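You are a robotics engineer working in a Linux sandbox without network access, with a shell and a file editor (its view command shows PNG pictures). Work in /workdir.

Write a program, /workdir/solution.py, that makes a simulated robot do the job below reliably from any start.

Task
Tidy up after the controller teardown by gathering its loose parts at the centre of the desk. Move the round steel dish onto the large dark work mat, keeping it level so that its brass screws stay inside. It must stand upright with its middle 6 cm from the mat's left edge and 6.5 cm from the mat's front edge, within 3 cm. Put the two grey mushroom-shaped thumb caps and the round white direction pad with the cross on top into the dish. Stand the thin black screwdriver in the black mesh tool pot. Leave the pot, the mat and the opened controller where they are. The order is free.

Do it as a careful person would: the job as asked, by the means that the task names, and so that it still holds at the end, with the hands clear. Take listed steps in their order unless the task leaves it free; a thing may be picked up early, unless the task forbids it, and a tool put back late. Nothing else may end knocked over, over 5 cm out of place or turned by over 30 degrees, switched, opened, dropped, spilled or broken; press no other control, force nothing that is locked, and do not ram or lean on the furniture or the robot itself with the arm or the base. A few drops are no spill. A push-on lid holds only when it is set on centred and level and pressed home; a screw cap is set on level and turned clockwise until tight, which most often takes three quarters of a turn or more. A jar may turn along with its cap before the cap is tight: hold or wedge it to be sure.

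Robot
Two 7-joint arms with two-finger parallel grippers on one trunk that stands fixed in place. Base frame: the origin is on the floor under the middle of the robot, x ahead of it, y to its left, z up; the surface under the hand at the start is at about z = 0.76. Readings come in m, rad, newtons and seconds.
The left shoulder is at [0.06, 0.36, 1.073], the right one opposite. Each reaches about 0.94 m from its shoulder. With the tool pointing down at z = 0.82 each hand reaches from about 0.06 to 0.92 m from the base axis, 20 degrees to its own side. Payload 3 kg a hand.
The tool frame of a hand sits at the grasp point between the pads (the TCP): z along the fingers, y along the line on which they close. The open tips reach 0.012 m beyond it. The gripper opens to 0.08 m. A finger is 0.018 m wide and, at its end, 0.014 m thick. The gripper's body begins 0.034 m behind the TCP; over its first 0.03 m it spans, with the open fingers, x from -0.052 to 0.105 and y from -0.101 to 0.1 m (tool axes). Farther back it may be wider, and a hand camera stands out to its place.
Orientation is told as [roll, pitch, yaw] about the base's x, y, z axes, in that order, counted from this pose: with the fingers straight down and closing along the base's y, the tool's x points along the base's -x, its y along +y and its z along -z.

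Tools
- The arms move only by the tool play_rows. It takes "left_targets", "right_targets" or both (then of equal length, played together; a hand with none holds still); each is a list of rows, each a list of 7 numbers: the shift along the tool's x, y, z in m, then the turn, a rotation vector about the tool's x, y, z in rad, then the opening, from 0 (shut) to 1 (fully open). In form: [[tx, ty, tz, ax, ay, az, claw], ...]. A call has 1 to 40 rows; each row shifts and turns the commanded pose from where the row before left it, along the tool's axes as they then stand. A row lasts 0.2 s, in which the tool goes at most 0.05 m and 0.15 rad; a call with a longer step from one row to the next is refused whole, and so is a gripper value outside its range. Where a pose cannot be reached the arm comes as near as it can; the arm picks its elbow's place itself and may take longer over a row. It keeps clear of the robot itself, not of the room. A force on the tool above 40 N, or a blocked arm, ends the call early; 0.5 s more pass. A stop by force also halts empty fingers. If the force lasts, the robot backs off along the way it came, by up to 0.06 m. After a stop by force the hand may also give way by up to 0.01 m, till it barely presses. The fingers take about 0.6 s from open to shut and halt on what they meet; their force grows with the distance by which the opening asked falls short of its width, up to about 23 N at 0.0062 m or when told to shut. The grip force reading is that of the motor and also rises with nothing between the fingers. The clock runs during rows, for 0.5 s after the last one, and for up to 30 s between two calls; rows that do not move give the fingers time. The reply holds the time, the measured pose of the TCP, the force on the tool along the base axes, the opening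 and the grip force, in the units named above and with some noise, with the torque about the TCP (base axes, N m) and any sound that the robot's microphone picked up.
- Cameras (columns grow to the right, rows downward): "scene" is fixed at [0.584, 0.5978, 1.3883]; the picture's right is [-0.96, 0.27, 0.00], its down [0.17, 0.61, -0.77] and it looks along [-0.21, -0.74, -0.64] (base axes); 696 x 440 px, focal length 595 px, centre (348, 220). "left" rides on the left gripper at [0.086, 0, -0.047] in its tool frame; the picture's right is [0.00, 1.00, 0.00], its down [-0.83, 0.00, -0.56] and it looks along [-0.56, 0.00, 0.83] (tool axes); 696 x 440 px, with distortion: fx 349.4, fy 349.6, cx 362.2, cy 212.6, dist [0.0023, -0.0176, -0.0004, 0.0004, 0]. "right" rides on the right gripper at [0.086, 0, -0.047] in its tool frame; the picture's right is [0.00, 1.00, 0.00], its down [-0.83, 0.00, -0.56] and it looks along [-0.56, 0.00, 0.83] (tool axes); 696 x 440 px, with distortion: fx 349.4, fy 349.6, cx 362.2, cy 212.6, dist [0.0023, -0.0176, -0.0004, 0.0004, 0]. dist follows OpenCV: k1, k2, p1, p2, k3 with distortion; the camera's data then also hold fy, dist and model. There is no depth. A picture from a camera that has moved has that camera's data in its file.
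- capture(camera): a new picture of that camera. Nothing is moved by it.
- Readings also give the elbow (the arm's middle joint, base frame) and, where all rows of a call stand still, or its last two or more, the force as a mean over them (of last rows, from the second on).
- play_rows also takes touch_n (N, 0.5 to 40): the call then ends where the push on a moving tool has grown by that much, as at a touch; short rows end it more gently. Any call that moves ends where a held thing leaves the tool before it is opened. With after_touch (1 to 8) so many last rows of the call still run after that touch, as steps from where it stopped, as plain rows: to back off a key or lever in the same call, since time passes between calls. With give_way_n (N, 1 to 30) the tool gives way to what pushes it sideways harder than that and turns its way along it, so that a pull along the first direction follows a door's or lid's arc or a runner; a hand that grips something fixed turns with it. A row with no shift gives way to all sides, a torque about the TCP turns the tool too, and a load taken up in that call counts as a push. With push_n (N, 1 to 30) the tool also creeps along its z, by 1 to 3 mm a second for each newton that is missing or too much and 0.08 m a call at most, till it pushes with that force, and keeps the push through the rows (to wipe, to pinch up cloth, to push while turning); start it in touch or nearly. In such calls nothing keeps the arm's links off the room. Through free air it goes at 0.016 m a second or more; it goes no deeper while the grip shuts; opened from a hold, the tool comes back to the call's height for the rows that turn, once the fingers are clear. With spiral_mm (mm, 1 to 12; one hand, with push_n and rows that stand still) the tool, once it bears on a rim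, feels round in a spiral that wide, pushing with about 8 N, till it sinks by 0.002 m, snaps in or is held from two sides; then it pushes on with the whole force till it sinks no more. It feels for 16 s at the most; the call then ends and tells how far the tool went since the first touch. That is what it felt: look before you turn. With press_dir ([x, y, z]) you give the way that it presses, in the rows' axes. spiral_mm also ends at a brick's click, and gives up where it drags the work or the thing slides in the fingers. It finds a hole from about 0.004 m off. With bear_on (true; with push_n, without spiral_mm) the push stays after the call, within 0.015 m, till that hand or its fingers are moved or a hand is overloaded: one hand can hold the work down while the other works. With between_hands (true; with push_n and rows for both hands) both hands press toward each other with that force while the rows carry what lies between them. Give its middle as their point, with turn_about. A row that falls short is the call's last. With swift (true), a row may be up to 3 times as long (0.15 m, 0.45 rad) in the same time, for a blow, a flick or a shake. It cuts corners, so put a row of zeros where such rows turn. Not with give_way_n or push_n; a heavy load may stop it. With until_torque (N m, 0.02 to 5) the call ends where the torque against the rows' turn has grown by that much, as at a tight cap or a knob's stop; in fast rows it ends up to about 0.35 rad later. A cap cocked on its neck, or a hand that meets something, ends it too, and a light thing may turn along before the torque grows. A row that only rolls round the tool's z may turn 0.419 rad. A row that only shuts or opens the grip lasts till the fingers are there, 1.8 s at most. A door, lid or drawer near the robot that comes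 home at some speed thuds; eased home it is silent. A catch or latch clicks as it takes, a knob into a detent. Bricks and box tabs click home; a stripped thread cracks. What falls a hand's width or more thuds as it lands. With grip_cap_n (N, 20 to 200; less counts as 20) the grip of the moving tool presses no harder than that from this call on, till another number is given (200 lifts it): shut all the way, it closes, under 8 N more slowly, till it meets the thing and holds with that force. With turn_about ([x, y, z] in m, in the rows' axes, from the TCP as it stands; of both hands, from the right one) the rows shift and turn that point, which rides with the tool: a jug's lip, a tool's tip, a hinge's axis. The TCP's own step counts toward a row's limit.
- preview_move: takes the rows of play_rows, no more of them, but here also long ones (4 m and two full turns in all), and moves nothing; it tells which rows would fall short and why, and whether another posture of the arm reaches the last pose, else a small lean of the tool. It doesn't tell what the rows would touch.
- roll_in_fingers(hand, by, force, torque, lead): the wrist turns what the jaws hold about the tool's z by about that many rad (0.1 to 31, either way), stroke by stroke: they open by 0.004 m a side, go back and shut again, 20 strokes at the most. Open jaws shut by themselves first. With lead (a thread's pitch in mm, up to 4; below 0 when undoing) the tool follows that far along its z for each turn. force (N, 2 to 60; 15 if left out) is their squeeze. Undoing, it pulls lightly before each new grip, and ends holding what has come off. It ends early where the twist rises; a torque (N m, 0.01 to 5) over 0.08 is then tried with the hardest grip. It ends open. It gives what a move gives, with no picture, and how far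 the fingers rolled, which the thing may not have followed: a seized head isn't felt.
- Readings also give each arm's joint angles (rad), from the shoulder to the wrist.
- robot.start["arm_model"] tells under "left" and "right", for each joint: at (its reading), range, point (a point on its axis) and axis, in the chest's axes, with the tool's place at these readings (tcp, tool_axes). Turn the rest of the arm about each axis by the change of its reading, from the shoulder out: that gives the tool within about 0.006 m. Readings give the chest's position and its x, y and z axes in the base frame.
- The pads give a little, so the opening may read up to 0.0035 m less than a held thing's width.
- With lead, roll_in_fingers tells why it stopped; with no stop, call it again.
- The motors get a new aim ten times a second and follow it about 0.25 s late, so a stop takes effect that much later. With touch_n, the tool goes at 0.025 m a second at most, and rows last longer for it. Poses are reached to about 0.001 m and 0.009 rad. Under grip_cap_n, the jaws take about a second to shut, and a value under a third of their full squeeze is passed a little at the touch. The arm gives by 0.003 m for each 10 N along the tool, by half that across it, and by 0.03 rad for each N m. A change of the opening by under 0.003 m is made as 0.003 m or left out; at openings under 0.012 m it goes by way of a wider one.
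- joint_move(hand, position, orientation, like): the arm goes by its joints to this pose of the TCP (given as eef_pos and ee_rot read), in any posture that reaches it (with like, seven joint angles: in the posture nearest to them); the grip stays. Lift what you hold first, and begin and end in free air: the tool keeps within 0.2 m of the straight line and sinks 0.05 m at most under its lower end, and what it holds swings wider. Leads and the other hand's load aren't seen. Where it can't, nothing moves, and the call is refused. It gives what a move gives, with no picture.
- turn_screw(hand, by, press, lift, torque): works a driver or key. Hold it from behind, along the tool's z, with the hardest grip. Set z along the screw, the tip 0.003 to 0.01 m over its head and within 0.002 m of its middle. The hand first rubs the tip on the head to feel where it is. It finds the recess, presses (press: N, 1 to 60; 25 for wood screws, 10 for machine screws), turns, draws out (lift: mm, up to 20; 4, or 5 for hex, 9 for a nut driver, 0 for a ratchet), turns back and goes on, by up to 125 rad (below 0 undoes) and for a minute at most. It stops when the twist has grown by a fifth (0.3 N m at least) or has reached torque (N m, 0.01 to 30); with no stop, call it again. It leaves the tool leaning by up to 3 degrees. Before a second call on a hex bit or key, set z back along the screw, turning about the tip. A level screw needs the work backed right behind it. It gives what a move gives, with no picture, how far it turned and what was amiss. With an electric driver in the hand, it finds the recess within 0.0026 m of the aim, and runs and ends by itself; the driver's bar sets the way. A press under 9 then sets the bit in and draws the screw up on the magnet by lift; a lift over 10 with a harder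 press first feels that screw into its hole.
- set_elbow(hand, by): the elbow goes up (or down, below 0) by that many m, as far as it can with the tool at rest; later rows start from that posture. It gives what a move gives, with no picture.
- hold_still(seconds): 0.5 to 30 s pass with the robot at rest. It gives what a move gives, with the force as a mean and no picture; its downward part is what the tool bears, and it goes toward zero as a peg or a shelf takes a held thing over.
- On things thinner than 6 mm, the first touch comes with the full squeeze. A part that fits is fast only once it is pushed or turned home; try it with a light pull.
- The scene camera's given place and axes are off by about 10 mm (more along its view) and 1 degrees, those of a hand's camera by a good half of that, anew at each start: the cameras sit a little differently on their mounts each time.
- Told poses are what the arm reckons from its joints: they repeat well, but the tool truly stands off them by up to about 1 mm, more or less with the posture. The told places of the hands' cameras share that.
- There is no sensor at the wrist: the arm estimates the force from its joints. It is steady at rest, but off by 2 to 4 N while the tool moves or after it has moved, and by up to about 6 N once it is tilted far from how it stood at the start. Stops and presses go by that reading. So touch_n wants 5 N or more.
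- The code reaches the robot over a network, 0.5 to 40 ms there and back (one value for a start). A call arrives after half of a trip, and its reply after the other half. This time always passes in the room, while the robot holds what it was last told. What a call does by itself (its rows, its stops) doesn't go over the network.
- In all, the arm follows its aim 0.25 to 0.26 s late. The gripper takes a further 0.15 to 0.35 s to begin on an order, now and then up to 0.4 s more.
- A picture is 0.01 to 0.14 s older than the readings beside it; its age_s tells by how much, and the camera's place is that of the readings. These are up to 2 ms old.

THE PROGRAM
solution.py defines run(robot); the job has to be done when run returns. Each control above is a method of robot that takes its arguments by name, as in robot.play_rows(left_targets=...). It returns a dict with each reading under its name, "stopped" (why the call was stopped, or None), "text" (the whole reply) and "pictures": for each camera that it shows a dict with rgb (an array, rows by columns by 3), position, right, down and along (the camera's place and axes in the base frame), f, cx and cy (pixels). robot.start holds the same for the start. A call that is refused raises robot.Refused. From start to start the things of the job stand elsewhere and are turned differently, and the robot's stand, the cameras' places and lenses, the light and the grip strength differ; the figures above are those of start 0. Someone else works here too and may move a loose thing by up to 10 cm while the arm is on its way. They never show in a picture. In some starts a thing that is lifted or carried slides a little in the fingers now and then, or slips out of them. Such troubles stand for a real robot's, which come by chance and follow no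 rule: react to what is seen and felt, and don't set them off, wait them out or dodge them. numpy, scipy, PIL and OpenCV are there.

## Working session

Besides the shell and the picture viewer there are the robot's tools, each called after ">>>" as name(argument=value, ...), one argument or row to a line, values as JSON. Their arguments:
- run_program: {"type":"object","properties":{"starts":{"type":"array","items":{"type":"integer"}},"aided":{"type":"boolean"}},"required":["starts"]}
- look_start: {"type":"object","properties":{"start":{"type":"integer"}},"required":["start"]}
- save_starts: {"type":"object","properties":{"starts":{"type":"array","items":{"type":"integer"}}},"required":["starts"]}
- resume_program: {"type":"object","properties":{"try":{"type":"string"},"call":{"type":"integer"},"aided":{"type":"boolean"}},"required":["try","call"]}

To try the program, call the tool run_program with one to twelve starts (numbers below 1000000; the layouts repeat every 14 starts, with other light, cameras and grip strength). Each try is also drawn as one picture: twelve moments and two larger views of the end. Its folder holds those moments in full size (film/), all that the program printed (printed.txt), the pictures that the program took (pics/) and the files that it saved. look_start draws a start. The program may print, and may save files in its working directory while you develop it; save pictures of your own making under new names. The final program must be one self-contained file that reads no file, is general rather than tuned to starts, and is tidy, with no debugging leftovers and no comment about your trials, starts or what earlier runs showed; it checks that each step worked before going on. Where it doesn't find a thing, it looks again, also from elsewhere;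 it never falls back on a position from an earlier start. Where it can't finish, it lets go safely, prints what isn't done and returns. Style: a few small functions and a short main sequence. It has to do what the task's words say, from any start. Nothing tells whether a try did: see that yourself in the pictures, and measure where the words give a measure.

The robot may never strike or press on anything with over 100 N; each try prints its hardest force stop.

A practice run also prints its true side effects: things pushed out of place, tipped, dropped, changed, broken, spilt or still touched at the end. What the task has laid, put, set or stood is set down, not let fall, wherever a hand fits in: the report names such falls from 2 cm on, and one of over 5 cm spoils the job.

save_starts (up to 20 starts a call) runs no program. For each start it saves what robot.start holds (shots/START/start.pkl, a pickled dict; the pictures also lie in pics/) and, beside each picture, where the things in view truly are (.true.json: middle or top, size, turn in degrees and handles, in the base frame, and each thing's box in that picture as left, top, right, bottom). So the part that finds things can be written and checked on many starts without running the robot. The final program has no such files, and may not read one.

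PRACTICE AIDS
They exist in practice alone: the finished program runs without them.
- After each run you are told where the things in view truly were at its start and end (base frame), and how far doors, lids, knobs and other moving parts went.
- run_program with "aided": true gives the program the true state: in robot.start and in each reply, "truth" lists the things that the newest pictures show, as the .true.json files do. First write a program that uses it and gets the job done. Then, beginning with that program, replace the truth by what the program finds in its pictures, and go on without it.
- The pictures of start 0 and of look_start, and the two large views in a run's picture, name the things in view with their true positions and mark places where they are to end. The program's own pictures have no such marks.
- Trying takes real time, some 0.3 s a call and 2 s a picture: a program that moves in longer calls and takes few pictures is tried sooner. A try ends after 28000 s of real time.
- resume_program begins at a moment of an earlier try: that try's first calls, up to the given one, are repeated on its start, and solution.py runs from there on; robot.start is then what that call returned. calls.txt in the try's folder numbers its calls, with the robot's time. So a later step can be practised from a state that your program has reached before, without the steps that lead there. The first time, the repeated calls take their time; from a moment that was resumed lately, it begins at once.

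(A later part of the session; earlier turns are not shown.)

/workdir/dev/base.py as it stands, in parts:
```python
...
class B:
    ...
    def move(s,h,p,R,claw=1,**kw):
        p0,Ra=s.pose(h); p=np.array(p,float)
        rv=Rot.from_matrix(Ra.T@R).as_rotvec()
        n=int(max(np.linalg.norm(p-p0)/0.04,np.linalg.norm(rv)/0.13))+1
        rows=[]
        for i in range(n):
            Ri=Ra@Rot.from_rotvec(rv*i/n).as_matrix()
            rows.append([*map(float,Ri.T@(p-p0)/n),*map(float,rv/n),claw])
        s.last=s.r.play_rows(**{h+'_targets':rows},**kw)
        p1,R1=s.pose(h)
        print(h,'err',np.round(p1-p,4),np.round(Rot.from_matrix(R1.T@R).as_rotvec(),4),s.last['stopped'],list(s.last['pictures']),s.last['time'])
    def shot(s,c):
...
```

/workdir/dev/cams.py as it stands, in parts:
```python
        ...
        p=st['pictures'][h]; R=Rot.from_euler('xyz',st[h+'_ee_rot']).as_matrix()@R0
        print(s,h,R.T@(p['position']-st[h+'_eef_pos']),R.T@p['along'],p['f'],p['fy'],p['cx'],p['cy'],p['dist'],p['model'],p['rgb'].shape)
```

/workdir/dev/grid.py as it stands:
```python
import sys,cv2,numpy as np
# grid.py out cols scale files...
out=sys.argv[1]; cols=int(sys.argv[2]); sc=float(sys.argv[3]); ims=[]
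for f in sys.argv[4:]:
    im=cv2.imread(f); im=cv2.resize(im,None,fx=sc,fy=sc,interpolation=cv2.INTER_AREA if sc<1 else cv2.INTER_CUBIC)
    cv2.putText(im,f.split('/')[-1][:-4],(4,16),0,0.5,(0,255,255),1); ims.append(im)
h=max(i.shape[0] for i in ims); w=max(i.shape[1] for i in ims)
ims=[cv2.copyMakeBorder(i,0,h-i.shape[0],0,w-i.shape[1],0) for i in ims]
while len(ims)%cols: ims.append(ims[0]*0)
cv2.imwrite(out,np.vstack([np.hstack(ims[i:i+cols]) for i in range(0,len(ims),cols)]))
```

View /workdir/dev/g.png

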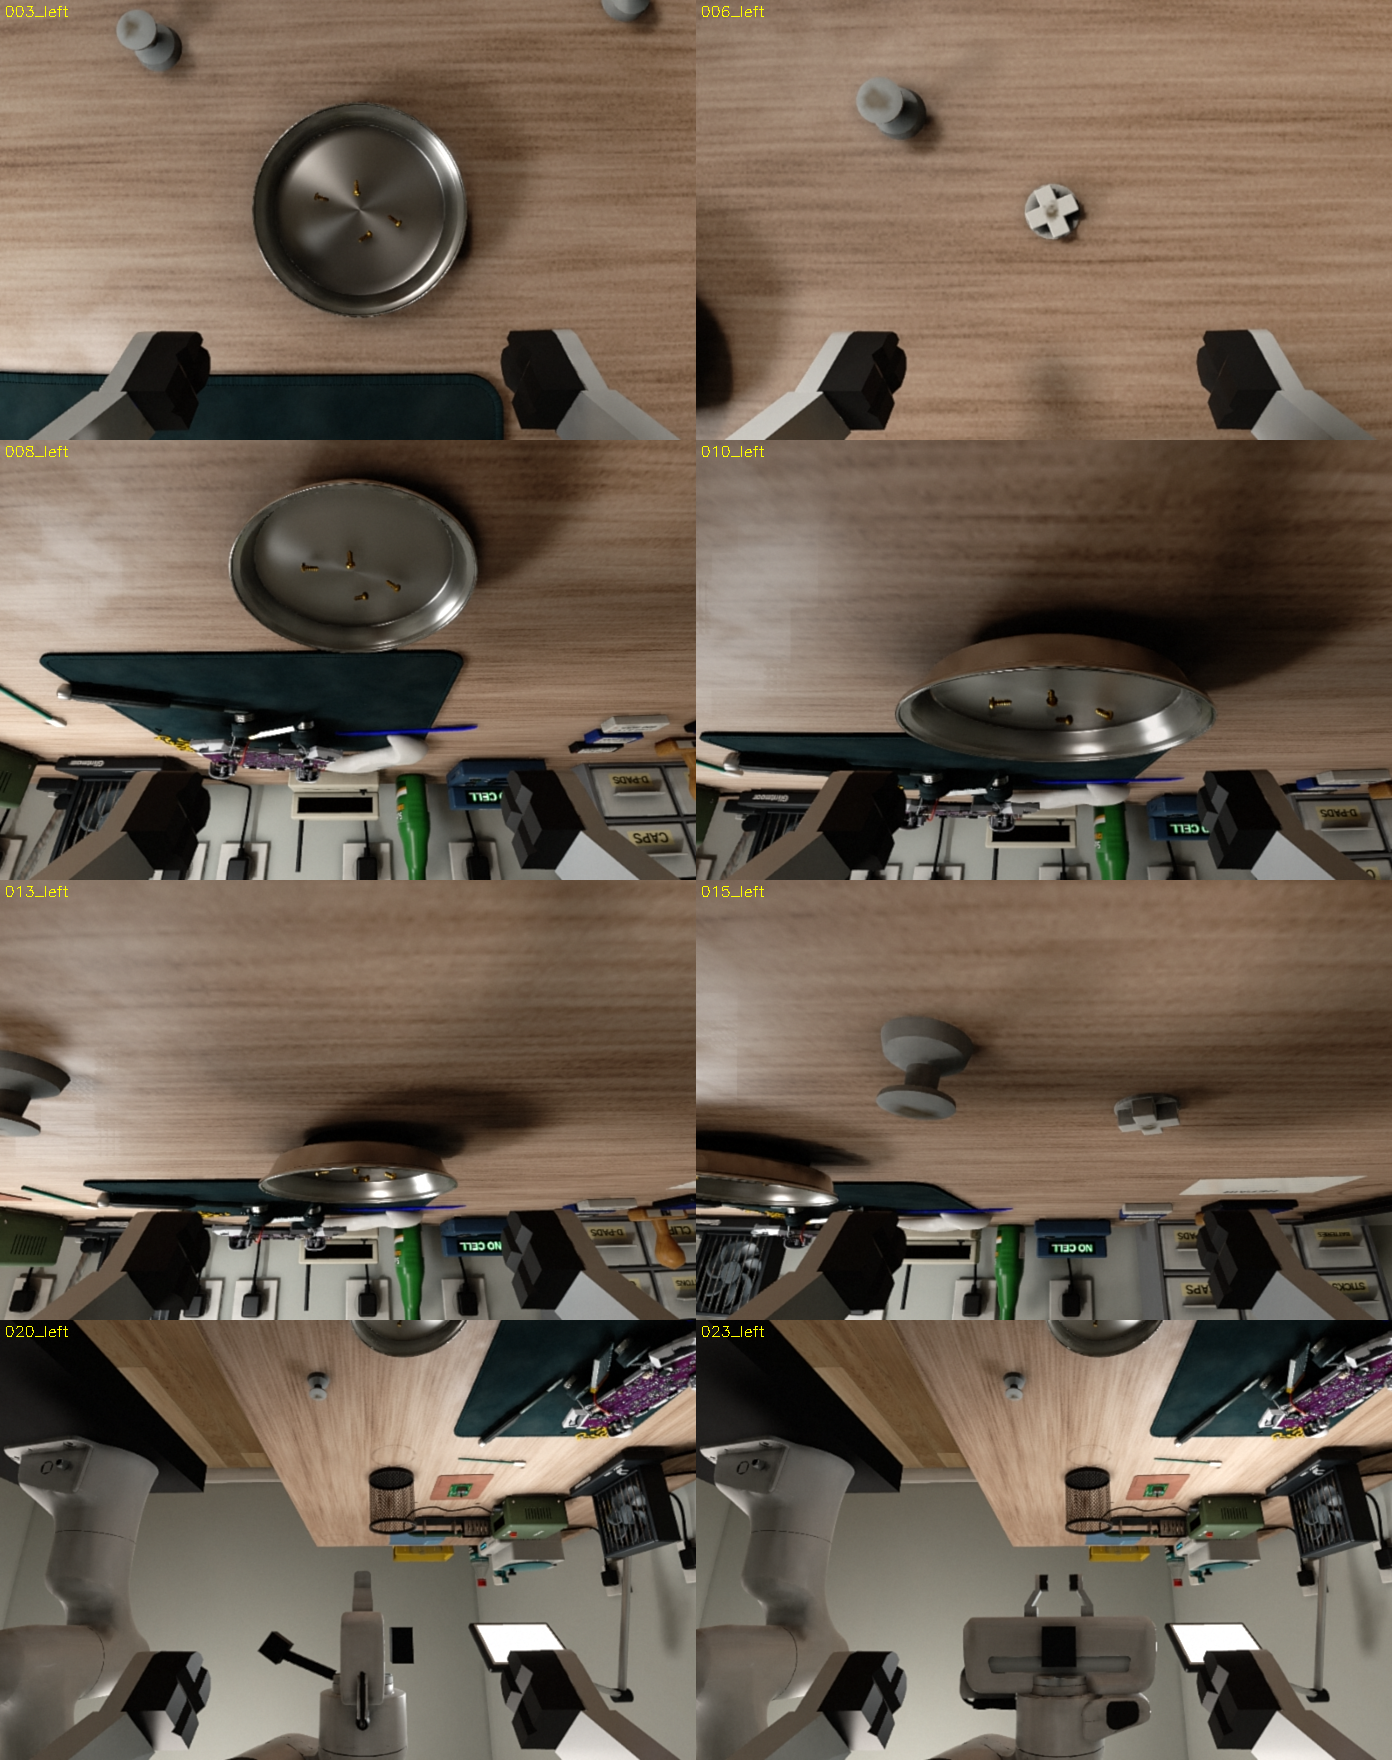

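```bash
cd /workdir; cat > dev/cal0.py <<'E'
import pickle,numpy as np,cv2,itertools,sys,time
from scipy.spatial.transform import Rotation as Rot
from scipy.optimize import least_squares
np.set_printoptions(precision=4,suppress=True,linewidth=200)
class View:
    def __init__(s,pic,fix=np.zeros(6)):
        s.pic=pic; s.rgb=pic['rgb']
        s.K=np.array([[pic['f'],0,pic['cx']],[0,pic.get('fy',pic['f']),pic['cy']],[0,0,1]])
        s.dist=np.array(pic.get('dist',np.zeros(5)),float)
        s.set(fix)
    def set(s,fix):
        A=np.column_stack([s.pic['right'],s.pic['down'],s.pic['along']])
        s.A=A@Rot.from_rotvec(fix[3:6]).as_matrix(); s.c=s.pic['position']+A@fix[:3]; return s
    def project(s,P):
        q=(np.asarray(P,float)-s.c)@s.A
        z=np.maximum(q[...,2],1e-3); x,y=q[...,0]/z,q[...,1]/z
        r2=np.minimum(x*x+y*y,3); k1,k2,p1,p2,k3=s.dist
        g=1+r2*(k1+r2*(k2+r2*k3))
        return np.stack([s.K[0,0]*(x*g+2*p1*x*y+p2*(r2+2*x*x))+s.K[0,2], s.K[1,1]*(y*g+p1*(r2+2*y*y)+2*p2*x*y)+s.K[1,2]],-1)
    def rays(s,uv):
        n=cv2.undistortPoints(np.asarray(uv,float).reshape(-1,1,2),s.K,s.dist).reshape(-1,2)
        return np.c_[n,np.ones(len(n))]@s.A.T
    def hit(s,uv,val,ax=2):
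        d=s.rays(uv); return s.c+d*((val-s.c[ax])/d[:,ax])[:,None]
def top(v,x0,y0,n,res,z):
    X,Y=np.meshgrid(x0+res*np.arange(n[0]),y0+res*np.arange(n[1]),indexing='ij')
    uv=v.project(np.stack([X,Y,np.full_like(X,z)],-1)).astype(np.float32)
    im=cv2.remap(v.rgb,uv[...,0],uv[...,1],cv2.INTER_LINEAR)
    ok=(uv[...,0]>1)&(uv[...,0]<694)&(uv[...,1]>1)&(uv[...,1]<315)
    return im,ok
def calibrate(pics,z=0.76):
    q=np.r_[np.zeros(6),z]; res=0.001; x0,y0=0.3,-0.6; n=(600,1200)
    for reach in (20,4):
        vs=[View(p,q) for p in pics]; T=[]
        for v in vs:
            im,ok=top(v,x0,y0,n,res,q[6]); g=np.log(im.astype(np.float32).sum(2)+20)
            T.append((cv2.GaussianBlur(g,(0,0),0.8)-cv2.GaussianBlur(g,(0,0),5),ok))
        M=[];h=16
        for a,b in itertools.combinations(range(len(vs)),2):
            ok=cv2.erode((T[a][1]&T[b][1]).astype(np.uint8),np.ones((2*h+1,)*2),borderValue=0)
            A=[];B=[]
            for i in range(h+reach,n[0]-h-reach,16):
                for j in range(h+reach,n[1]-h-reach,16):
                    if not ok[i,j]: continue
                    r=cv2.matchTemplate(T[b][0][i-h-reach:i+h+reach+1,j-h-reach:j+h+reach+1],T[a][0][i-h:i+h+1,j-h:j+h+1],cv2.TM_CCOEFF_NORMED)
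                    k,l=np.unravel_index(r.argmax(),r.shape)
                    if r[k,l]<0.7 or min(k,l)==0 or max(k,l)==2*reach: continue
                    sub=lambda m,c,p:0.5*(m-p)/(m-2*c+p)
                    di=k-reach+sub(*r[k-1:k+2,l]); dj=l-reach+sub(*r[k,l-1:l+2])
                    A.append([x0+i*res,y0+j*res,q[6]]);B.append([x0+(i+di)*res,y0+(j+dj)*res,q[6]])
            if len(A)>3: M.append((a,b,vs[a].project(A),vs[b].project(B)))
        def f(q):
            for v in vs: v.set(q)
            return np.concatenate([(vs[a].hit(A,q[6])-vs[b].hit(B,q[6]))[:,:2].ravel() for a,b,A,B in M]+[q[:3]*0.3,q[3:6]*0.1])
        q=least_squares(f,q,loss='soft_l1',f_scale=0.001).x
        q=least_squares(f,q,loss='cauchy',f_scale=0.0007).x
        print(q,[(a,b,len(A)) for a,b,A,B in M],np.median(np.abs(f(q))))
    return q
if __name__=='__main__':
    L=[r['pictures']['left'] for f in ['runs/002_start0/log.pkl','runs/003_start0/log.pkl'] for r in pickle.load(open(f,'rb')) if 'left' in r['pictures']]
    st=pickle.load(open('shots/0/start.pkl','rb'))
    t=time.time()
    q=calibrate([st['pictures']['left'],L[0],L[2],L[4],L[5],L[6]]); print(time.time()-t)
    np.save('dev/q0.npy',q)
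E
python3 dev/cal0.py
python3 - <<'E'
import cv2,numpy as np
P='/workdir/runs/003_start0/pics/'
def crop(f,x0,y0,x1,y1,s,g=1.0):
    im=cv2.imread(P+f)[y0:y1,x0:x1]; im=(255*(im/255.)**g).astype(np.uint8)
    im=cv2.resize(im,None,fx=s,fy=s,interpolation=cv2.INTER_CUBIC)
    for x in range((x0//20+1)*20,x1,20): cv2.putText(im,str(x),(int((x-x0+.5)*s)-12,12),0,0.4,(0,255,255),1); cv2.line(im,(int((x-x0+.5)*s),14),(int((x-x0+.5)*s),22),(0,255,255))
    for y in range((y0//20+1)*20,y1,20): cv2.putText(im,str(y),(0,int((y-y0+.5)*s)),0,0.4,(0,255,255),1); cv2.line(im,(24,int((y-y0+.5)*s)),(34,int((y-y0+.5)*s)),(0,255,255))
    return im
a=crop('020_left.png',240,235,440,440,3,0.7); b=crop('023_left.png',250,235,480,440,3,0.7)
c=crop('013_left.png',245,235,475,335,3,0.6); d=crop('015_left.png',160,130,290,250,2.5,0.7); e=crop('015_left.png',405,195,505,270,4,0.7)
W=1420
pad=lambda i:cv2.copyMakeBorder(i,0,0,0,W-i.shape[1],0)
cv2.imwrite('/workdir/dev/g.png',np.vstack([pad(np.hstack([a,b])),pad(np.hstack([c,d,e]))]))
E
```

```text
[-0.0196  0.0022  0.0043  0.0009 -0.0039  0.0066  0.7602] [(0, 1, 120), (0, 2, 55), (0, 3, 150), (0, 4, 57), (0, 5, 410), (1, 2, 36), (1, 3, 95), (1, 4, 22), (1, 5, 80), (2, 3, 22), (2, 4, 95), (3, 4, 24), (3, 5, 35)] 0.00025641981245921874
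[-0.001   0.0021  0.0044  0.0008 -0.0038  0.0065  0.7601] [(0, 1, 91), (0, 2, 44), (0, 3, 99), (0, 4, 49), (0, 5, 279), (1, 2, 25), (1, 3, 80), (1, 4, 16), (1, 5, 53), (2, 3, 19), (2, 4, 80), (3, 4, 16), (3, 5, 24)] 0.0001902879092861784
1.2803878784179688
```

View /workdir/dev/g.png

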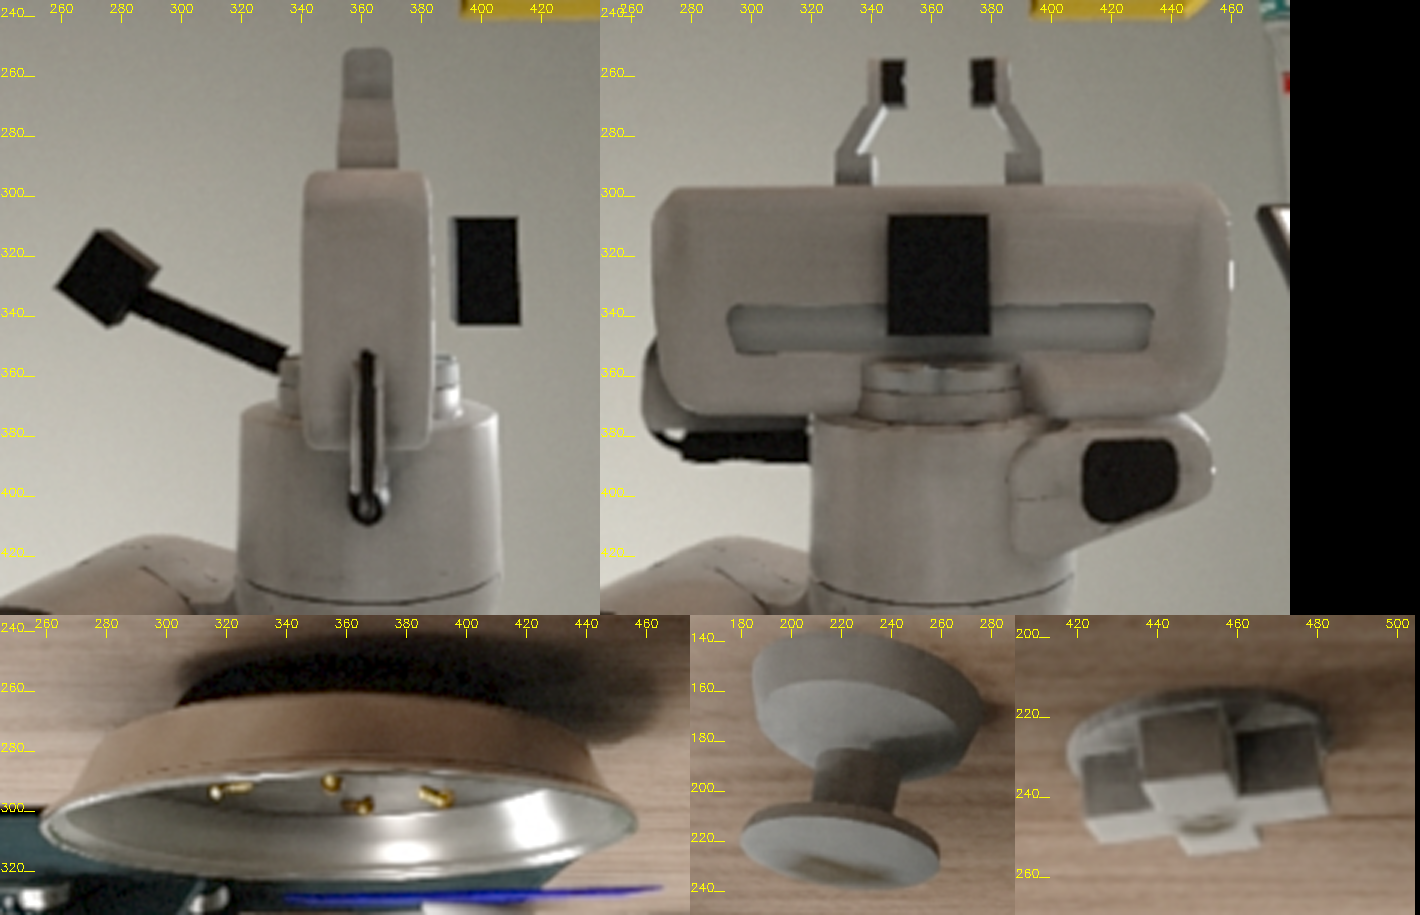

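```bash
cd /workdir; cat > dev/meas.py <<'E'
import sys; sys.path.insert(0,'dev')
from cal0 import *
q=np.load('dev/q0.npy')
L=[r['pictures']['left'] for r in pickle.load(open('runs/003_start0/log.pkl','rb'))]
V=[View(p,q) for p in L]
tcp=np.array([0.5,-0.2,0.98])
print('side (x,z rel tcp)')
for n,uv,y in [('tipL',(354,251),-0.174),('tipR',(370,251),-0.174),('bodyL',(341,292),-0.11),('bodyR',(384,292),-0.11),('box1',(392,307),-0.185),('box2',(412,307),-0.185),('box3',(413,343),-0.185),('cam1',(274,311),-0.19),('cam2',(258,330),-0.19),('cam3',(293,324),-0.19),('cam4',(276,343),-0.19),('arm',(335,355),-0.2),('wristL',(320,372),-0.2),('wristR',(405,372),-0.2)]:
    print(n,V[6].hit([uv],y,1)-tcp)
print('front')
for n,uv,y in [('tipo',(339,254),-0.191),('tipi',(351,254),-0.191),('pad',(351,270),-0.191),('knuckle',(328,286),-0.19),('b1',(275,297),-0.18),('b2',(267,305),-0.18),('b3',(452,296),-0.18),('b4',(459,303),-0.18),('box',(345,306),-0.15),('box',(379,306),-0.15),('btn',(454,392),-0.17)]:
    print(n,V[7].hit([uv],y,1)-tcp)
# overlays of circles
def draw(v,circles,box,s):
    x0,y0,x1,y1=box
    im=(255*(v.rgb[y0:y1,x0:x1,::-1]/255.)**0.7).astype(np.uint8); im=cv2.resize(im,None,fx=s,fy=s,interpolation=cv2.INTER_CUBIC)
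    a=np.linspace(0,2*np.pi,60)
    for x,y,z,r in circles:
        uv=v.project(np.c_[x+r*np.cos(a),y+r*np.sin(a),a*0+z])
        for u in (uv-[x0,y0]+0.5)*s: cv2.circle(im,tuple(u.astype(int)),1,(0,0,255),-1)
    return im
D=[(0.541,-0.027,z,r) for z,r in [(0.784,0.05),(0.773,0.0425),(0.76,0.03)]]
C=[(0.429,0.116,z,r) for z,r in [(0.76,0.0125),(0.765,0.012),(0.779,0.01)]]+[(0.476,0.188,0.762,0.0125),(0.476,0.188,0.768,0.012)]
ims=[draw(V[0],D,(240,90,480,330),2),draw(V[3],D,(190,160,530,330),2.5),draw(V[4],D,(245,235,475,335),3),draw(V[5],C,(160,130,500,270),2)]
H=480;pad=lambda i,h,w:cv2.copyMakeBorder(i,0,h-i.shape[0],0,w-i.shape[1],0)
cv2.imwrite('dev/g.png',np.vstack([np.hstack([pad(ims[0],480,520),pad(ims[1],480,860)]),np.hstack([pad(ims[2],300,690),pad(ims[3],300,690)])]))
# lamp corners from scene views
def tri(obs):
    A=np.zeros((3,3));b=np.zeros(3)
    for c,d in obs:
        d=d/np.linalg.norm(d);M=np.eye(3)-np.outer(d,d);A+=M;b+=M@c
    return np.linalg.solve(A,b)
def sv(s,uv,off):
    v=View(pickle.load(open(f'shots/{s}/start.pkl','rb'))['pictures']['scene']); return v.c-np.array(off),v.rays([uv])[0]
print('lamp front-bottom',tri([(V[6].c,V[6].rays([(470,304)])[0]),sv(2,(171,77),(0,0.1,0)),sv(8,(85,122),(0,0,0)),sv(6,(53,97),(0.05,0.05,0))]))
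print('lamp front-top',tri([(V[6].c,V[6].rays([(500,352)])[0]),sv(2,(168,57),(0,0.1,0)),sv(8,(84,99),(0,0,0)),sv(6,(49,73),(0.05,0.05,0))]))
print('lamp by 9/10', tri([sv(9,(297,336),(0,0,0)),sv(10,(125,148),(0,0,0))]), tri([sv(9,(250,402),(0,0,0)),sv(10,(83,195),(0,0,0))]))
E
python3 dev/meas.py
```

```text
side (x,z rel tcp)
tipL [[-0.0124  0.026  -0.0107]]
tipR [[ 0.0045  0.026  -0.0106]]
bodyL [[-0.0214  0.09    0.0351]]
bodyR [[0.0148 0.09   0.0353]]
box1 [[0.0267 0.015  0.0463]]
box2 [[0.0475 0.015  0.0464]]
box3 [[0.0469 0.015  0.0816]]
cam1 [[-0.097   0.01    0.0496]]
cam2 [[-0.1125  0.01    0.0685]]
cam3 [[-0.0764  0.01    0.0627]]
cam4 [[-0.093   0.01    0.0813]]
arm [[-0.033   0.      0.0941]]
wristL [[-0.0482  0.      0.1104]]
wristR [[0.0393 0.     0.1107]]
front
tipo [[-0.0294  0.009  -0.0105]]
tipi [[-0.0162  0.009  -0.0104]]
pad [[-0.0161  0.009   0.0071]]
knuckle [[-0.0407  0.01    0.0241]]
b1 [[-0.0943  0.02    0.0357]]
b2 [[-0.1021  0.02    0.0436]]
b3 [[0.0886 0.02   0.0358]]
b4 [[0.0952 0.02   0.0428]]
box [[-0.0201  0.05    0.0457]]
box [[0.012  0.05   0.0459]]
btn [[0.0814 0.03   0.1238]]
lamp front-bottom [ 0.6879 -0.4522  1.0167]
lamp front-top [ 0.6985 -0.383   1.0951]
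lamp by 9/10 [ 0.6865 -0.3601  1.2632] [ 0.6927 -0.4124  1.2352]
```

View /workdir/dev/g.png

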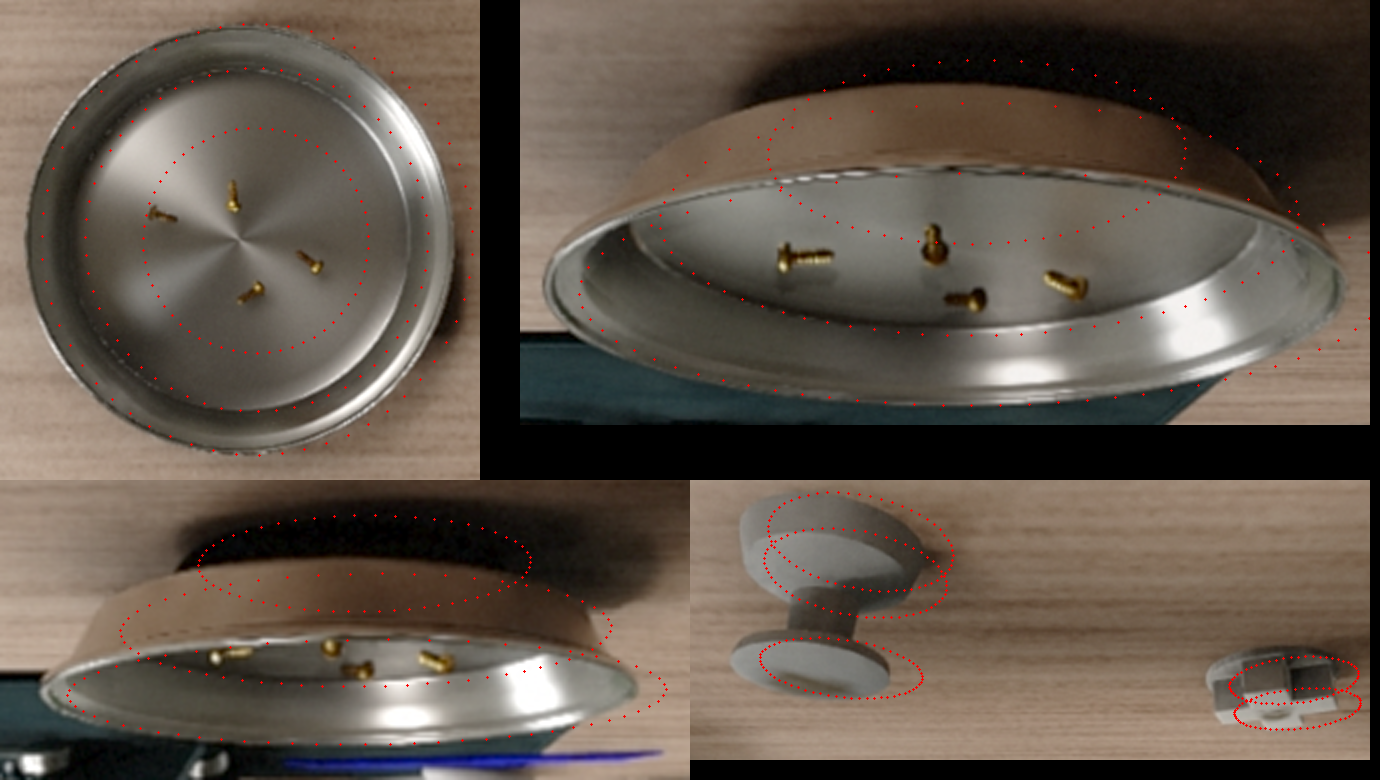

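```bash
cd /workdir; cat > dev/base.py <<'E'
import numpy as np, pickle
from scipy.spatial.transform import Rotation as Rot
np.set_printoptions(precision=4,suppress=True,linewidth=200)
R0=np.diag([-1.,1,-1]); UP=np.array([0,0,1.])
def ori(yaw=0,pitch=0,roll=0):
    return Rot.from_euler('xyz',[roll,pitch,yaw],degrees=True).as_matrix()@R0
def look(pt,yaw,slant,dist):
    R=ori(yaw,34.2-slant)
    return np.array(pt)-R@(np.array([0.086,0,-0.0477])+dist*np.array([-0.562,0,0.827])),R
class B:
    def __init__(s,robot): s.r=robot; s.last=robot.start; s.log=[]; s.claw={'left':1,'right':1}; s.tr=robot.start.get('truth')
    def pose(s,h): return np.array(s.last[h+'_eef_pos']), Rot.from_euler('xyz',s.last[h+'_ee_rot']).as_matrix()@R0
    def move(s,h,p,R=None,claw=None,step=0.04,turn=0.13,tag='',**kw):
        p0,Ra=s.pose(h); p=np.array(p,float)
        if R is None: R=Ra
        if claw is not None: s.claw[h]=claw
        rv=Rot.from_matrix(Ra.T@R).as_rotvec()
        n=int(max(np.linalg.norm(p-p0)/step,np.linalg.norm(rv)/turn))+1
        rows=[]
        for i in range(n):
            Ri=Ra@Rot.from_rotvec(rv*i/n).as_matrix()
            rows.append([*map(float,Ri.T@(p-p0)/n),*map(float,rv/n),s.claw[h]])
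        for i in range(0,n,40): s.last=s.r.play_rows(**{h+'_targets':rows[i:i+40]},**kw)
        p1,R1=s.pose(h)
        print(tag,h,'at',p1,'err',np.round(p1-p,4),np.round(Rot.from_matrix(R1.T@R).as_rotvec(),3),s.last['stopped'],'w',s.last[h+'_grip_width'],'F',s.last[h+'_force'],s.last['time'])
        s.extra()
    def extra(s):
        e={k:v for k,v in s.last.items() if not any(x in k for x in ['left','right','chest','time','text','stopped','truth','pictures'])}
        if e: print('   EXTRA',e)
    def grip(s,h,claw,**kw):
        s.claw[h]=claw
        s.last=s.r.play_rows(**{h+'_targets':[[0,0,0,0,0,0,claw]]*2},**kw)
        print('grip',h,claw,s.pose(h)[0],'w',s.last[h+'_grip_width'],s.last[h+'_gripper_force'],'F',s.last[h+'_force'],s.last['stopped'],s.last['time']); s.extra()
    def shot(s,c):
        r=s.r.capture(camera=c); s.log.append(r); s.tr=r.get('truth'); return r
    def find(s,name,src=None):
        return [t for t in (src or s.last.get('truth') or s.tr) if name in t['name']]
    def show(s,*names):
        for n in names:
            for t in s.find(n): print('      T',t['name'],t.get('centre'),'yaw',t.get('yaw'),'tilt',t.get('tilt'),t.get('foot_top_z'))
E
cat dev/base.py > solution.py; cat >> solution.py <<'E'
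def run(robot):
    b=B(robot)
    b.move('right',[0.45,-0.3,1.1],ori(0,-30)); b.shot('right')
    b.move('right',[0.45,-0.5,1.05],ori(0,-40)); b.shot('right')
    b.move('right',[0.5,-0.2,1.0],ori(-30,-50)); b.shot('right')
    b.move('right',[0.45,-0.3,1.05],ori(0,0))
    rng=np.random.default_rng(0)
    p,R=b.pose('left')
    for i in range(6):
        d=rng.uniform(-0.02,0.02,3) if i>1 else np.zeros(3)
        b.last=robot.play_rows(left_targets=[[*map(float,R.T@d),0,0,0,1]]); p=p+d
        print('cum',b.pose('left')[0]-p)
    for tilt in (25,15,0):
        b.shot('scene')
        c=np.array(b.find('dish',b.tr)[0]['centre'])
        out=np.array([0,1.,0]); R=ori(0,0,-tilt)   # hand leans toward +y
        print('TILT',tilt,'z axis',R[:,2])
        tip=c*[1,1,0]+out*0.044+[0,0,0.775]
        g=tip-0.0115*R[:,2]
        b.move('left',g-0.05*R[:,2],R,claw=0.2)
        b.move('left',g,R,step=0.005,touch_n=6); b.shot('left'); b.show('dish')
        b.grip('left',0); b.show('dish')
        b.move('left',g+[0,0,0.015],R,step=0.004); b.show('dish'); b.shot('left')
        b.move('left',g+[0,0,0.03],R,step=0.004); b.show('dish','brass'); b.shot('scene')
        b.move('left',g,R,step=0.004,touch_n=6); b.show('dish')
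        b.grip('left',0.2); b.show('dish')
        b.move('left',g-0.05*R[:,2],R,step=0.01); b.show('dish')
    pickle.dump(b.log,open('log.pkl','wb'))
E
```

```text
(no output)
```

>>> run_program(
  starts=[4],
  aided=true,
)

```text
start 4: the program ran to its end; ended at 52 s after 49 calls; force stops 0; side effects: none; picture: runs/004_start4/film.png
truly, at the start (base frame, m): screw dish middle [0.541, 0.178, 0.772], turned -95.0 degrees; black work mat top [0.643, 0.04, 0.763], turned -90.0 degrees; black precision screwdriver middle [0.647, -0.137, 0.769], turned 161.0 degrees; tool pot middle [0.38, -0.452, 0.809], turned -85.0 degrees; white direction pad middle [0.408, 0.25, 0.764], turned 34.0 degrees; used thumb cap middle [0.551, 0.058, 0.77], turned 34.0 degrees; used thumb cap middle [0.363, -0.133, 0.77], turned 134.0 degrees; brass screw middle [0.531, 0.182, 0.775], turned -161.0 degrees; right motor lead middle [0.701, -0.096, 0.792]; red battery lead middle [0.714, -0.088, 0.794]; grey-faced rumble motor middle [0.689, -0.082, 0.772], turned -86.0 degrees; foam swab middle [0.662, -0.275, 0.763], turned -8.0 degrees; repair card middle [0.61, 0.38, 0.76], turned -86.0 degrees; right trigger middle [0.763, -0.127, 0.8], turned to -0.0 degrees (shut 0.0, open 18.0); pouch battery middle [0.697, -0.055, 0.773], turned -62.0 degrees; opened game controller middle [0.741, -0.071, 0.792], turned -107.0 degrees
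truly, at the end (base frame, m): screw dish middle [0.541, 0.209, 0.772], turned -100.0 degrees; black work mat top [0.643, 0.04, 0.763], turned -90.0 degrees; black precision screwdriver middle [0.647, -0.137, 0.769], turned 161.0 degrees; tool pot middle [0.38, -0.452, 0.809], turned -85.0 degrees; white direction pad middle [0.408, 0.25, 0.764], turned 34.0 degrees; used thumb cap middle [0.551, 0.058, 0.77], turned 34.0 degrees; used thumb cap middle [0.363, -0.133, 0.77], turned 134.0 degrees; brass screw middle [0.547, 0.197, 0.776], turned -133.0 degrees; brass screw middle [0.54, 0.195, 0.776], turned 179.0 degrees; brass screw middle [0.523, 0.191, 0.776], turned -152.0 degrees; brass screw middle [0.534, 0.181, 0.776], turned 167.0 degrees; repair card middle [0.61, 0.38, 0.76], turned -86.0 degrees; white cell pack middle [0.721, 0.302, 0.765], turned -87.0 degrees; blue cell pack middle [0.763, 0.306, 0.765], turned -95.0 degrees; open ink pad middle [0.715, 0.415, 0.765], turned -90.0 degrees; blue pry tool middle [0.741, 0.07, 0.764], turned -83.0 degrees
truly, parts that move: right trigger turns from 0 (shut) to 18 (open) degrees: -0 at the start, -0 to -0 on the way, -0 at the end; soldering station switch slides from 0 (shut) to 10 (open) mm: 0 at the start, 0 to 0 on the way, 0 at the end; soldering temperature dial turns from 0 (shut) to 250 (open) degrees: 130 at the start, 130 to 130 on the way, 130 at the end; parts scale tare button slides from 0 (shut) to 2 (open) mm: -0 at the start, -0 to -0 on the way, -0 at the end
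t w 0.0036 F [-3.0, 0.2, -0.7] 37.1
      T screw dish [0.541, 0.187, 0.78] yaw -97.0 tilt 17 [0.752, 0.807]
grip left 0.2 [0.5412 0.2281 0.8065] w 0.0158 0.5 F [-2.5, 0.6, -1.1] None 38.4
      T screw dish [0.541, 0.189, 0.777] yaw -97.0 tilt 12 [0.754, 0.8]
 left at [0.5405 0.2413 0.8338] err [-0.0005  0.0004 -0.0006] [-0.002 -0.003 -0.005] None w 0.0155 F [-2.8, -0.1, -1.2] 39.7
      T screw dish [0.541, 0.192, 0.772] yaw -97.0 tilt 0 [0.76, 0.784]
TILT 0 z axis [ 0.  0. -1.]
 left at [0.542  0.2367 0.8372] err [0.001  0.0007 0.0007] [0.    0.    0.004] None w 0.0155 F [-0.4, 0.2, -0.3] 40.9
 left at [0.5408 0.2356 0.7864] err [-0.0002 -0.0004 -0.0001] [-0.002  0.     0.004] stopped in row 11 (left hand): the force on the tool changed by as much as was asked; the commanded pose now lies on the row's line, as far along as the tool got w 0.0155 F [-2.5, 1.5, 0.2] 44.0
      T screw dish [0.541, 0.192, 0.772] yaw -97.0 tilt 0 [0.76, 0.784]
grip left 0 [0.5411 0.2354 0.7873] w 0.0086 27.9 F [-0.5, 1.4, 2.6] None 45.4
      T screw dish [0.541, 0.191, 0.772] yaw -97.0 tilt 1 [0.76, 0.785]
 left at [0.5408 0.2357 0.8014] err [-0.0002 -0.0003 -0.0001] [-0.003  0.001 -0.003] None w 0.0065 F [-1.4, -0.8, 2.7] 46.7
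      T screw dish [0.539, 0.194, 0.778] yaw -98.0 tilt 13 [0.754, 0.802]
 left at [0.5408 0.2353 0.8171] err [-0.0002 -0.0007  0.0006] [-0.002 -0.001 -0.003] None w 0.0038 F [-1.4, 0.8, 2.2] 48.1
      T screw dish [0.54, 0.2, 0.783] yaw -100.0 tilt 28 [0.747, 0.82]
      T brass screw [0.545, 0.166, 0.77] yaw -120.0 tilt 108 [0.766, 0.773]
      T brass screw [0.529, 0.162, 0.77] yaw -30.0 tilt 117 [0.766, 0.774]
      T brass screw [0.55, 0.161, 0.77] yaw 175.0 tilt 119 [0.766, 0.774]
      T brass screw [0.535, 0.16, 0.769] yaw -165.0 tilt 119 [0.765, 0.773]
 left at [0.5418 0.2359 0.8167] err [ 0.0008 -0.0001  0.0302] [-0.003 -0.001 -0.001] stopped in row 3 (left hand): the force on the tool changed by as much as was asked; the commanded pose now lies on the row's line, as far along as the tool got w 0.0038 F [-1.7, -0.4, 1.7] 49.1
      T screw dish [0.54, 0.2, 0.783] yaw -100.0 tilt 27 [0.747, 0.82]
grip left 0.2 [0.5415 0.2357 0.8175] w 0.0166 0.3 F [-1.9, 2.5, -1.0] None 51.3
      T screw dish [0.54, 0.202, 0.781] yaw -100.0 tilt 21 [0.75, 0.813]
 left at [0.5398 0.2356 0.8339] err [-0.0012 -0.0004 -0.0026] [ 0.025 -0.002  0.005] None w 0.0166 F [-0.4, 1.0, -1.0] 52.3
      T screw dish [0.541, 0.209, 0.772] yaw -100.0 tilt 0 [0.76, 0.784]
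```

```bash
cd /workdir; sed 's/the force on the tool changed by as much as was asked; the commanded pose now lies on the row.s line, as far along as the tool got/TOUCH/' runs/004_start4/printed.txt | head -52 | cut -c1-190; P=runs/004_start4/pics; ls $P/*.png; python3 dev/grid.py dev/g.png 2 1 $(ls $P/*_right.png | tail -n +2) $(ls $P/*_left.png | tail -n +2|head -2) $(ls $P/*_scene.png | tail -n +3|head -1)
```

```text
 right at [ 0.4496 -0.2997  1.1002] err [-0.0004  0.0003  0.0002] [ 0.004  0.003 -0.004] None w 0.08 F [0.0, -0.3, 0.3] 1.6
 right at [ 0.4501 -0.5002  1.0513] err [ 0.0001 -0.0002  0.0013] [-0.001 -0.007  0.007] None w 0.08 F [-1.1, 0.1, -0.4] 3.3
 right at [ 0.5022 -0.2     0.9989] err [ 0.0022  0.     -0.0011] [-0.005  0.008 -0.002] None w 0.08 F [-2.6, -1.6, -0.8] 5.5
 right at [ 0.4495 -0.3002  1.0511] err [-0.0005 -0.0002  0.0011] [ 0.009 -0.004  0.004] None w 0.08 F [-0.8, 0.8, 0.9] 7.7
cum [ 0.0001 -0.0001  0.    ]
cum [ 0.0001 -0.0001  0.0001]
cum [-0.0003 -0.0005  0.0001]
cum [ 0.0002 -0.0003 -0.0001]
cum [-0.     -0.0002 -0.0005]
cum [-0.0003 -0.0009  0.0002]
TILT 25 z axis [ 0.     -0.4226 -0.9063]
 left at [0.5408 0.2476 0.8306] err [-0.0002 -0.0004 -0.0001] [-0.001  0.001  0.002] None w 0.0158 F [-2.3, 0.4, 1.3] 15.0
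 left at [0.5415 0.2275 0.7848] err [ 0.0005  0.0006 -0.0006] [0.    0.    0.005] None w 0.0158 F [-2.2, 0.1, 0.0] 18.3
      T screw dish [0.541, 0.178, 0.772] yaw -95.0 tilt 0 [0.76, 0.784]
grip left 0 [0.5416 0.2263 0.7863] w 0.0042 28.2 F [-1.5, 0.1, 2.9] None 19.7
      T screw dish [0.541, 0.179, 0.772] yaw -95.0 tilt 0 [0.76, 0.785]
 left at [0.5403 0.2288 0.7995] err [-0.0007  0.0019 -0.0009] [0.01  0.003 0.001] None w 0.0038 F [-1.8, -0.3, -1.2] 21.0
      T screw dish [0.54, 0.183, 0.779] yaw -95.0 tilt 8 [0.761, 0.798]
 left at [0.5404 0.2255 0.815 ] err [-0.0006 -0.0014 -0.0004] [ 0.005 -0.002  0.001] None w 0.0036 F [0.2, 0.9, -1.2] 22.6
      T screw dish [0.54, 0.179, 0.795] yaw -95.0 tilt 8 [0.776, 0.814]
      T brass screw [0.542, 0.179, 0.799] yaw 170.0 tilt 88 [0.796, 0.801]
      T brass screw [0.52, 0.178, 0.798] yaw 176.0 tilt 88 [0.796, 0.801]
      T brass screw [0.533, 0.167, 0.797] yaw 178.0 tilt 88 [0.795, 0.799]
      T brass screw [0.559, 0.153, 0.795] yaw -148.0 tilt 87 [0.793, 0.798]
 left at [0.5427 0.2277 0.7913] err [0.0017 0.0008 0.0059] [-0.02   0.004 -0.003] stopped in row 8 (left hand): TOUCH w 0.0038 F [-0.3, 0.8, 2.4] 24.9
      T screw dish [0.542, 0.181, 0.774] yaw -96.0 tilt 4 [0.758, 0.79]
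grip left 0.2 [0.5414 0.2267 0.7905] w 0.0158 0.1 F [-2.3, 0.5, 2.0] None 26.3
      T screw dish [0.541, 0.181, 0.772] yaw -96.0 tilt 0 [0.76, 0.784]
 left at [0.541  0.2477 0.8306] err [ 0.     -0.0003 -0.0001] [ 0.003 -0.002  0.001] None w 0.0158 F [-1.3, 0.4, -0.9] 27.8
      T screw dish [0.541, 0.181, 0.772] yaw -96.0 tilt 0 [0.76, 0.784]
TILT 15 z axis [ 0.     -0.2588 -0.9659]
 left at [0.5407 0.2418 0.8344] err [-0.0003  0.0009 -0.    ] [0.006 0.002 0.001] None w 0.0158 F [-2.1, -0.2, -0.4] 28.8
 left at [0.5415 0.2271 0.7864] err [ 0.0005 -0.0009  0.0003] [-0.003 -0.001  0.002] None w 0.0158 F [-2.8, 0.2, 0.2] 31.5
      T screw dish [0.541, 0.181, 0.772] yaw -96.0 tilt 0 [0.76, 0.784]
grip left 0 [0.5417 0.2271 0.7874] w 0.0061 27.7 F [-2.1, 0.6, 4.9] None 32.9
      T screw dish [0.541, 0.181, 0.773] yaw -96.0 tilt 1 [0.76, 0.786]
 left at [0.5404 0.2269 0.8007] err [-0.0006 -0.0011 -0.0004] [-0.002 -0.001 -0.005] None w 0.004 F [-2.9, -2.6, 3.2] 34.2
      T screw dish [0.54, 0.184, 0.778] yaw -97.0 tilt 12 [0.755, 0.801]
 left at [0.5404 0.2287 0.8156] err [-0.0006  0.0007 -0.0005] [0.011 0.001 0.002] None w 0.0036 F [-2.4, 0.6, -1.6] 35.6
      T screw dish [0.54, 0.187, 0.788] yaw -97.0 tilt 18 [0.76, 0.816]
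      T brass screw [0.543, 0.186, 0.792] yaw -41.0 tilt 98 [0.789, 0.794]
      T brass screw [0.52, 0.185, 0.791] yaw -179.0 tilt 98 [0.788, 0.794]
      T brass screw [0.533, 0.174, 0.788] yaw 179.0 tilt 98 [0.785, 0.79]
      T brass screw [0.553, 0.158, 0.783] yaw -2.0 tilt 98 [0.78, 0.786]
 left at [0.5416 0.229  0.8065] err [0.0006 0.001  0.0204] [0.006 0.001 0.004] stopped in row 5 (left hand): TOUCH w 0.0036 F [-3.0, 0.2, -0.7] 37.1
      T screw dish [0.541, 0.187, 0.78] yaw -97.0 tilt 17 [0.752, 0.807]
grip left 0.2 [0.5412 0.2281 0.8065] w 0.0158 0.5 F [-2.5, 0.6, -1.1] None 38.4
      T screw dish [0.541, 0.189, 0.777] yaw -97.0 tilt 12 [0.754, 0.8]
 left at [0.5405 0.2413 0.8338] err [-0.0005  0.0004 -0.0006] [-0.002 -0.003 -0.005] None w 0.0155 F [-2.8, -0.1, -1.2] 39.7
      T screw dish [0.541, 0.192, 0.772] yaw -97.0 tilt 0 [0.76, 0.784]
TILT 0 z axis [ 0.  0. -1.]
 left at [0.542  0.2367 0.8372] err [0.001  0.0007 0.0007] [0.    0.    0.004] None w 0.0155 F [-0.4, 0.2, -0.3] 40.9
runs/004_start4/pics/000_left.png
runs/004_start4/pics/000_right.png
runs/004_start4/pics/000_scene.png
runs/004_start4/pics/002_right.png
runs/004_start4/pics/004_right.png
runs/004_start4/pics/007_right.png
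runs/004_start4/pics/016_scene.png
runs/004_start4/pics/020_left.png
runs/004_start4/pics/023_left.png
runs/004_start4/pics/025_scene.png
runs/004_start4/pics/030_scene.png
runs/004_start4/pics/033_left.png
runs/004_start4/pics/037_left.png
runs/004_start4/pics/039_scene.png
runs/004_start4/pics/043_scene.png
runs/004_start4/pics/046_left.png
runs/004_start4/pics/050_left.png
runs/004_start4/pics/052_scene.png
```

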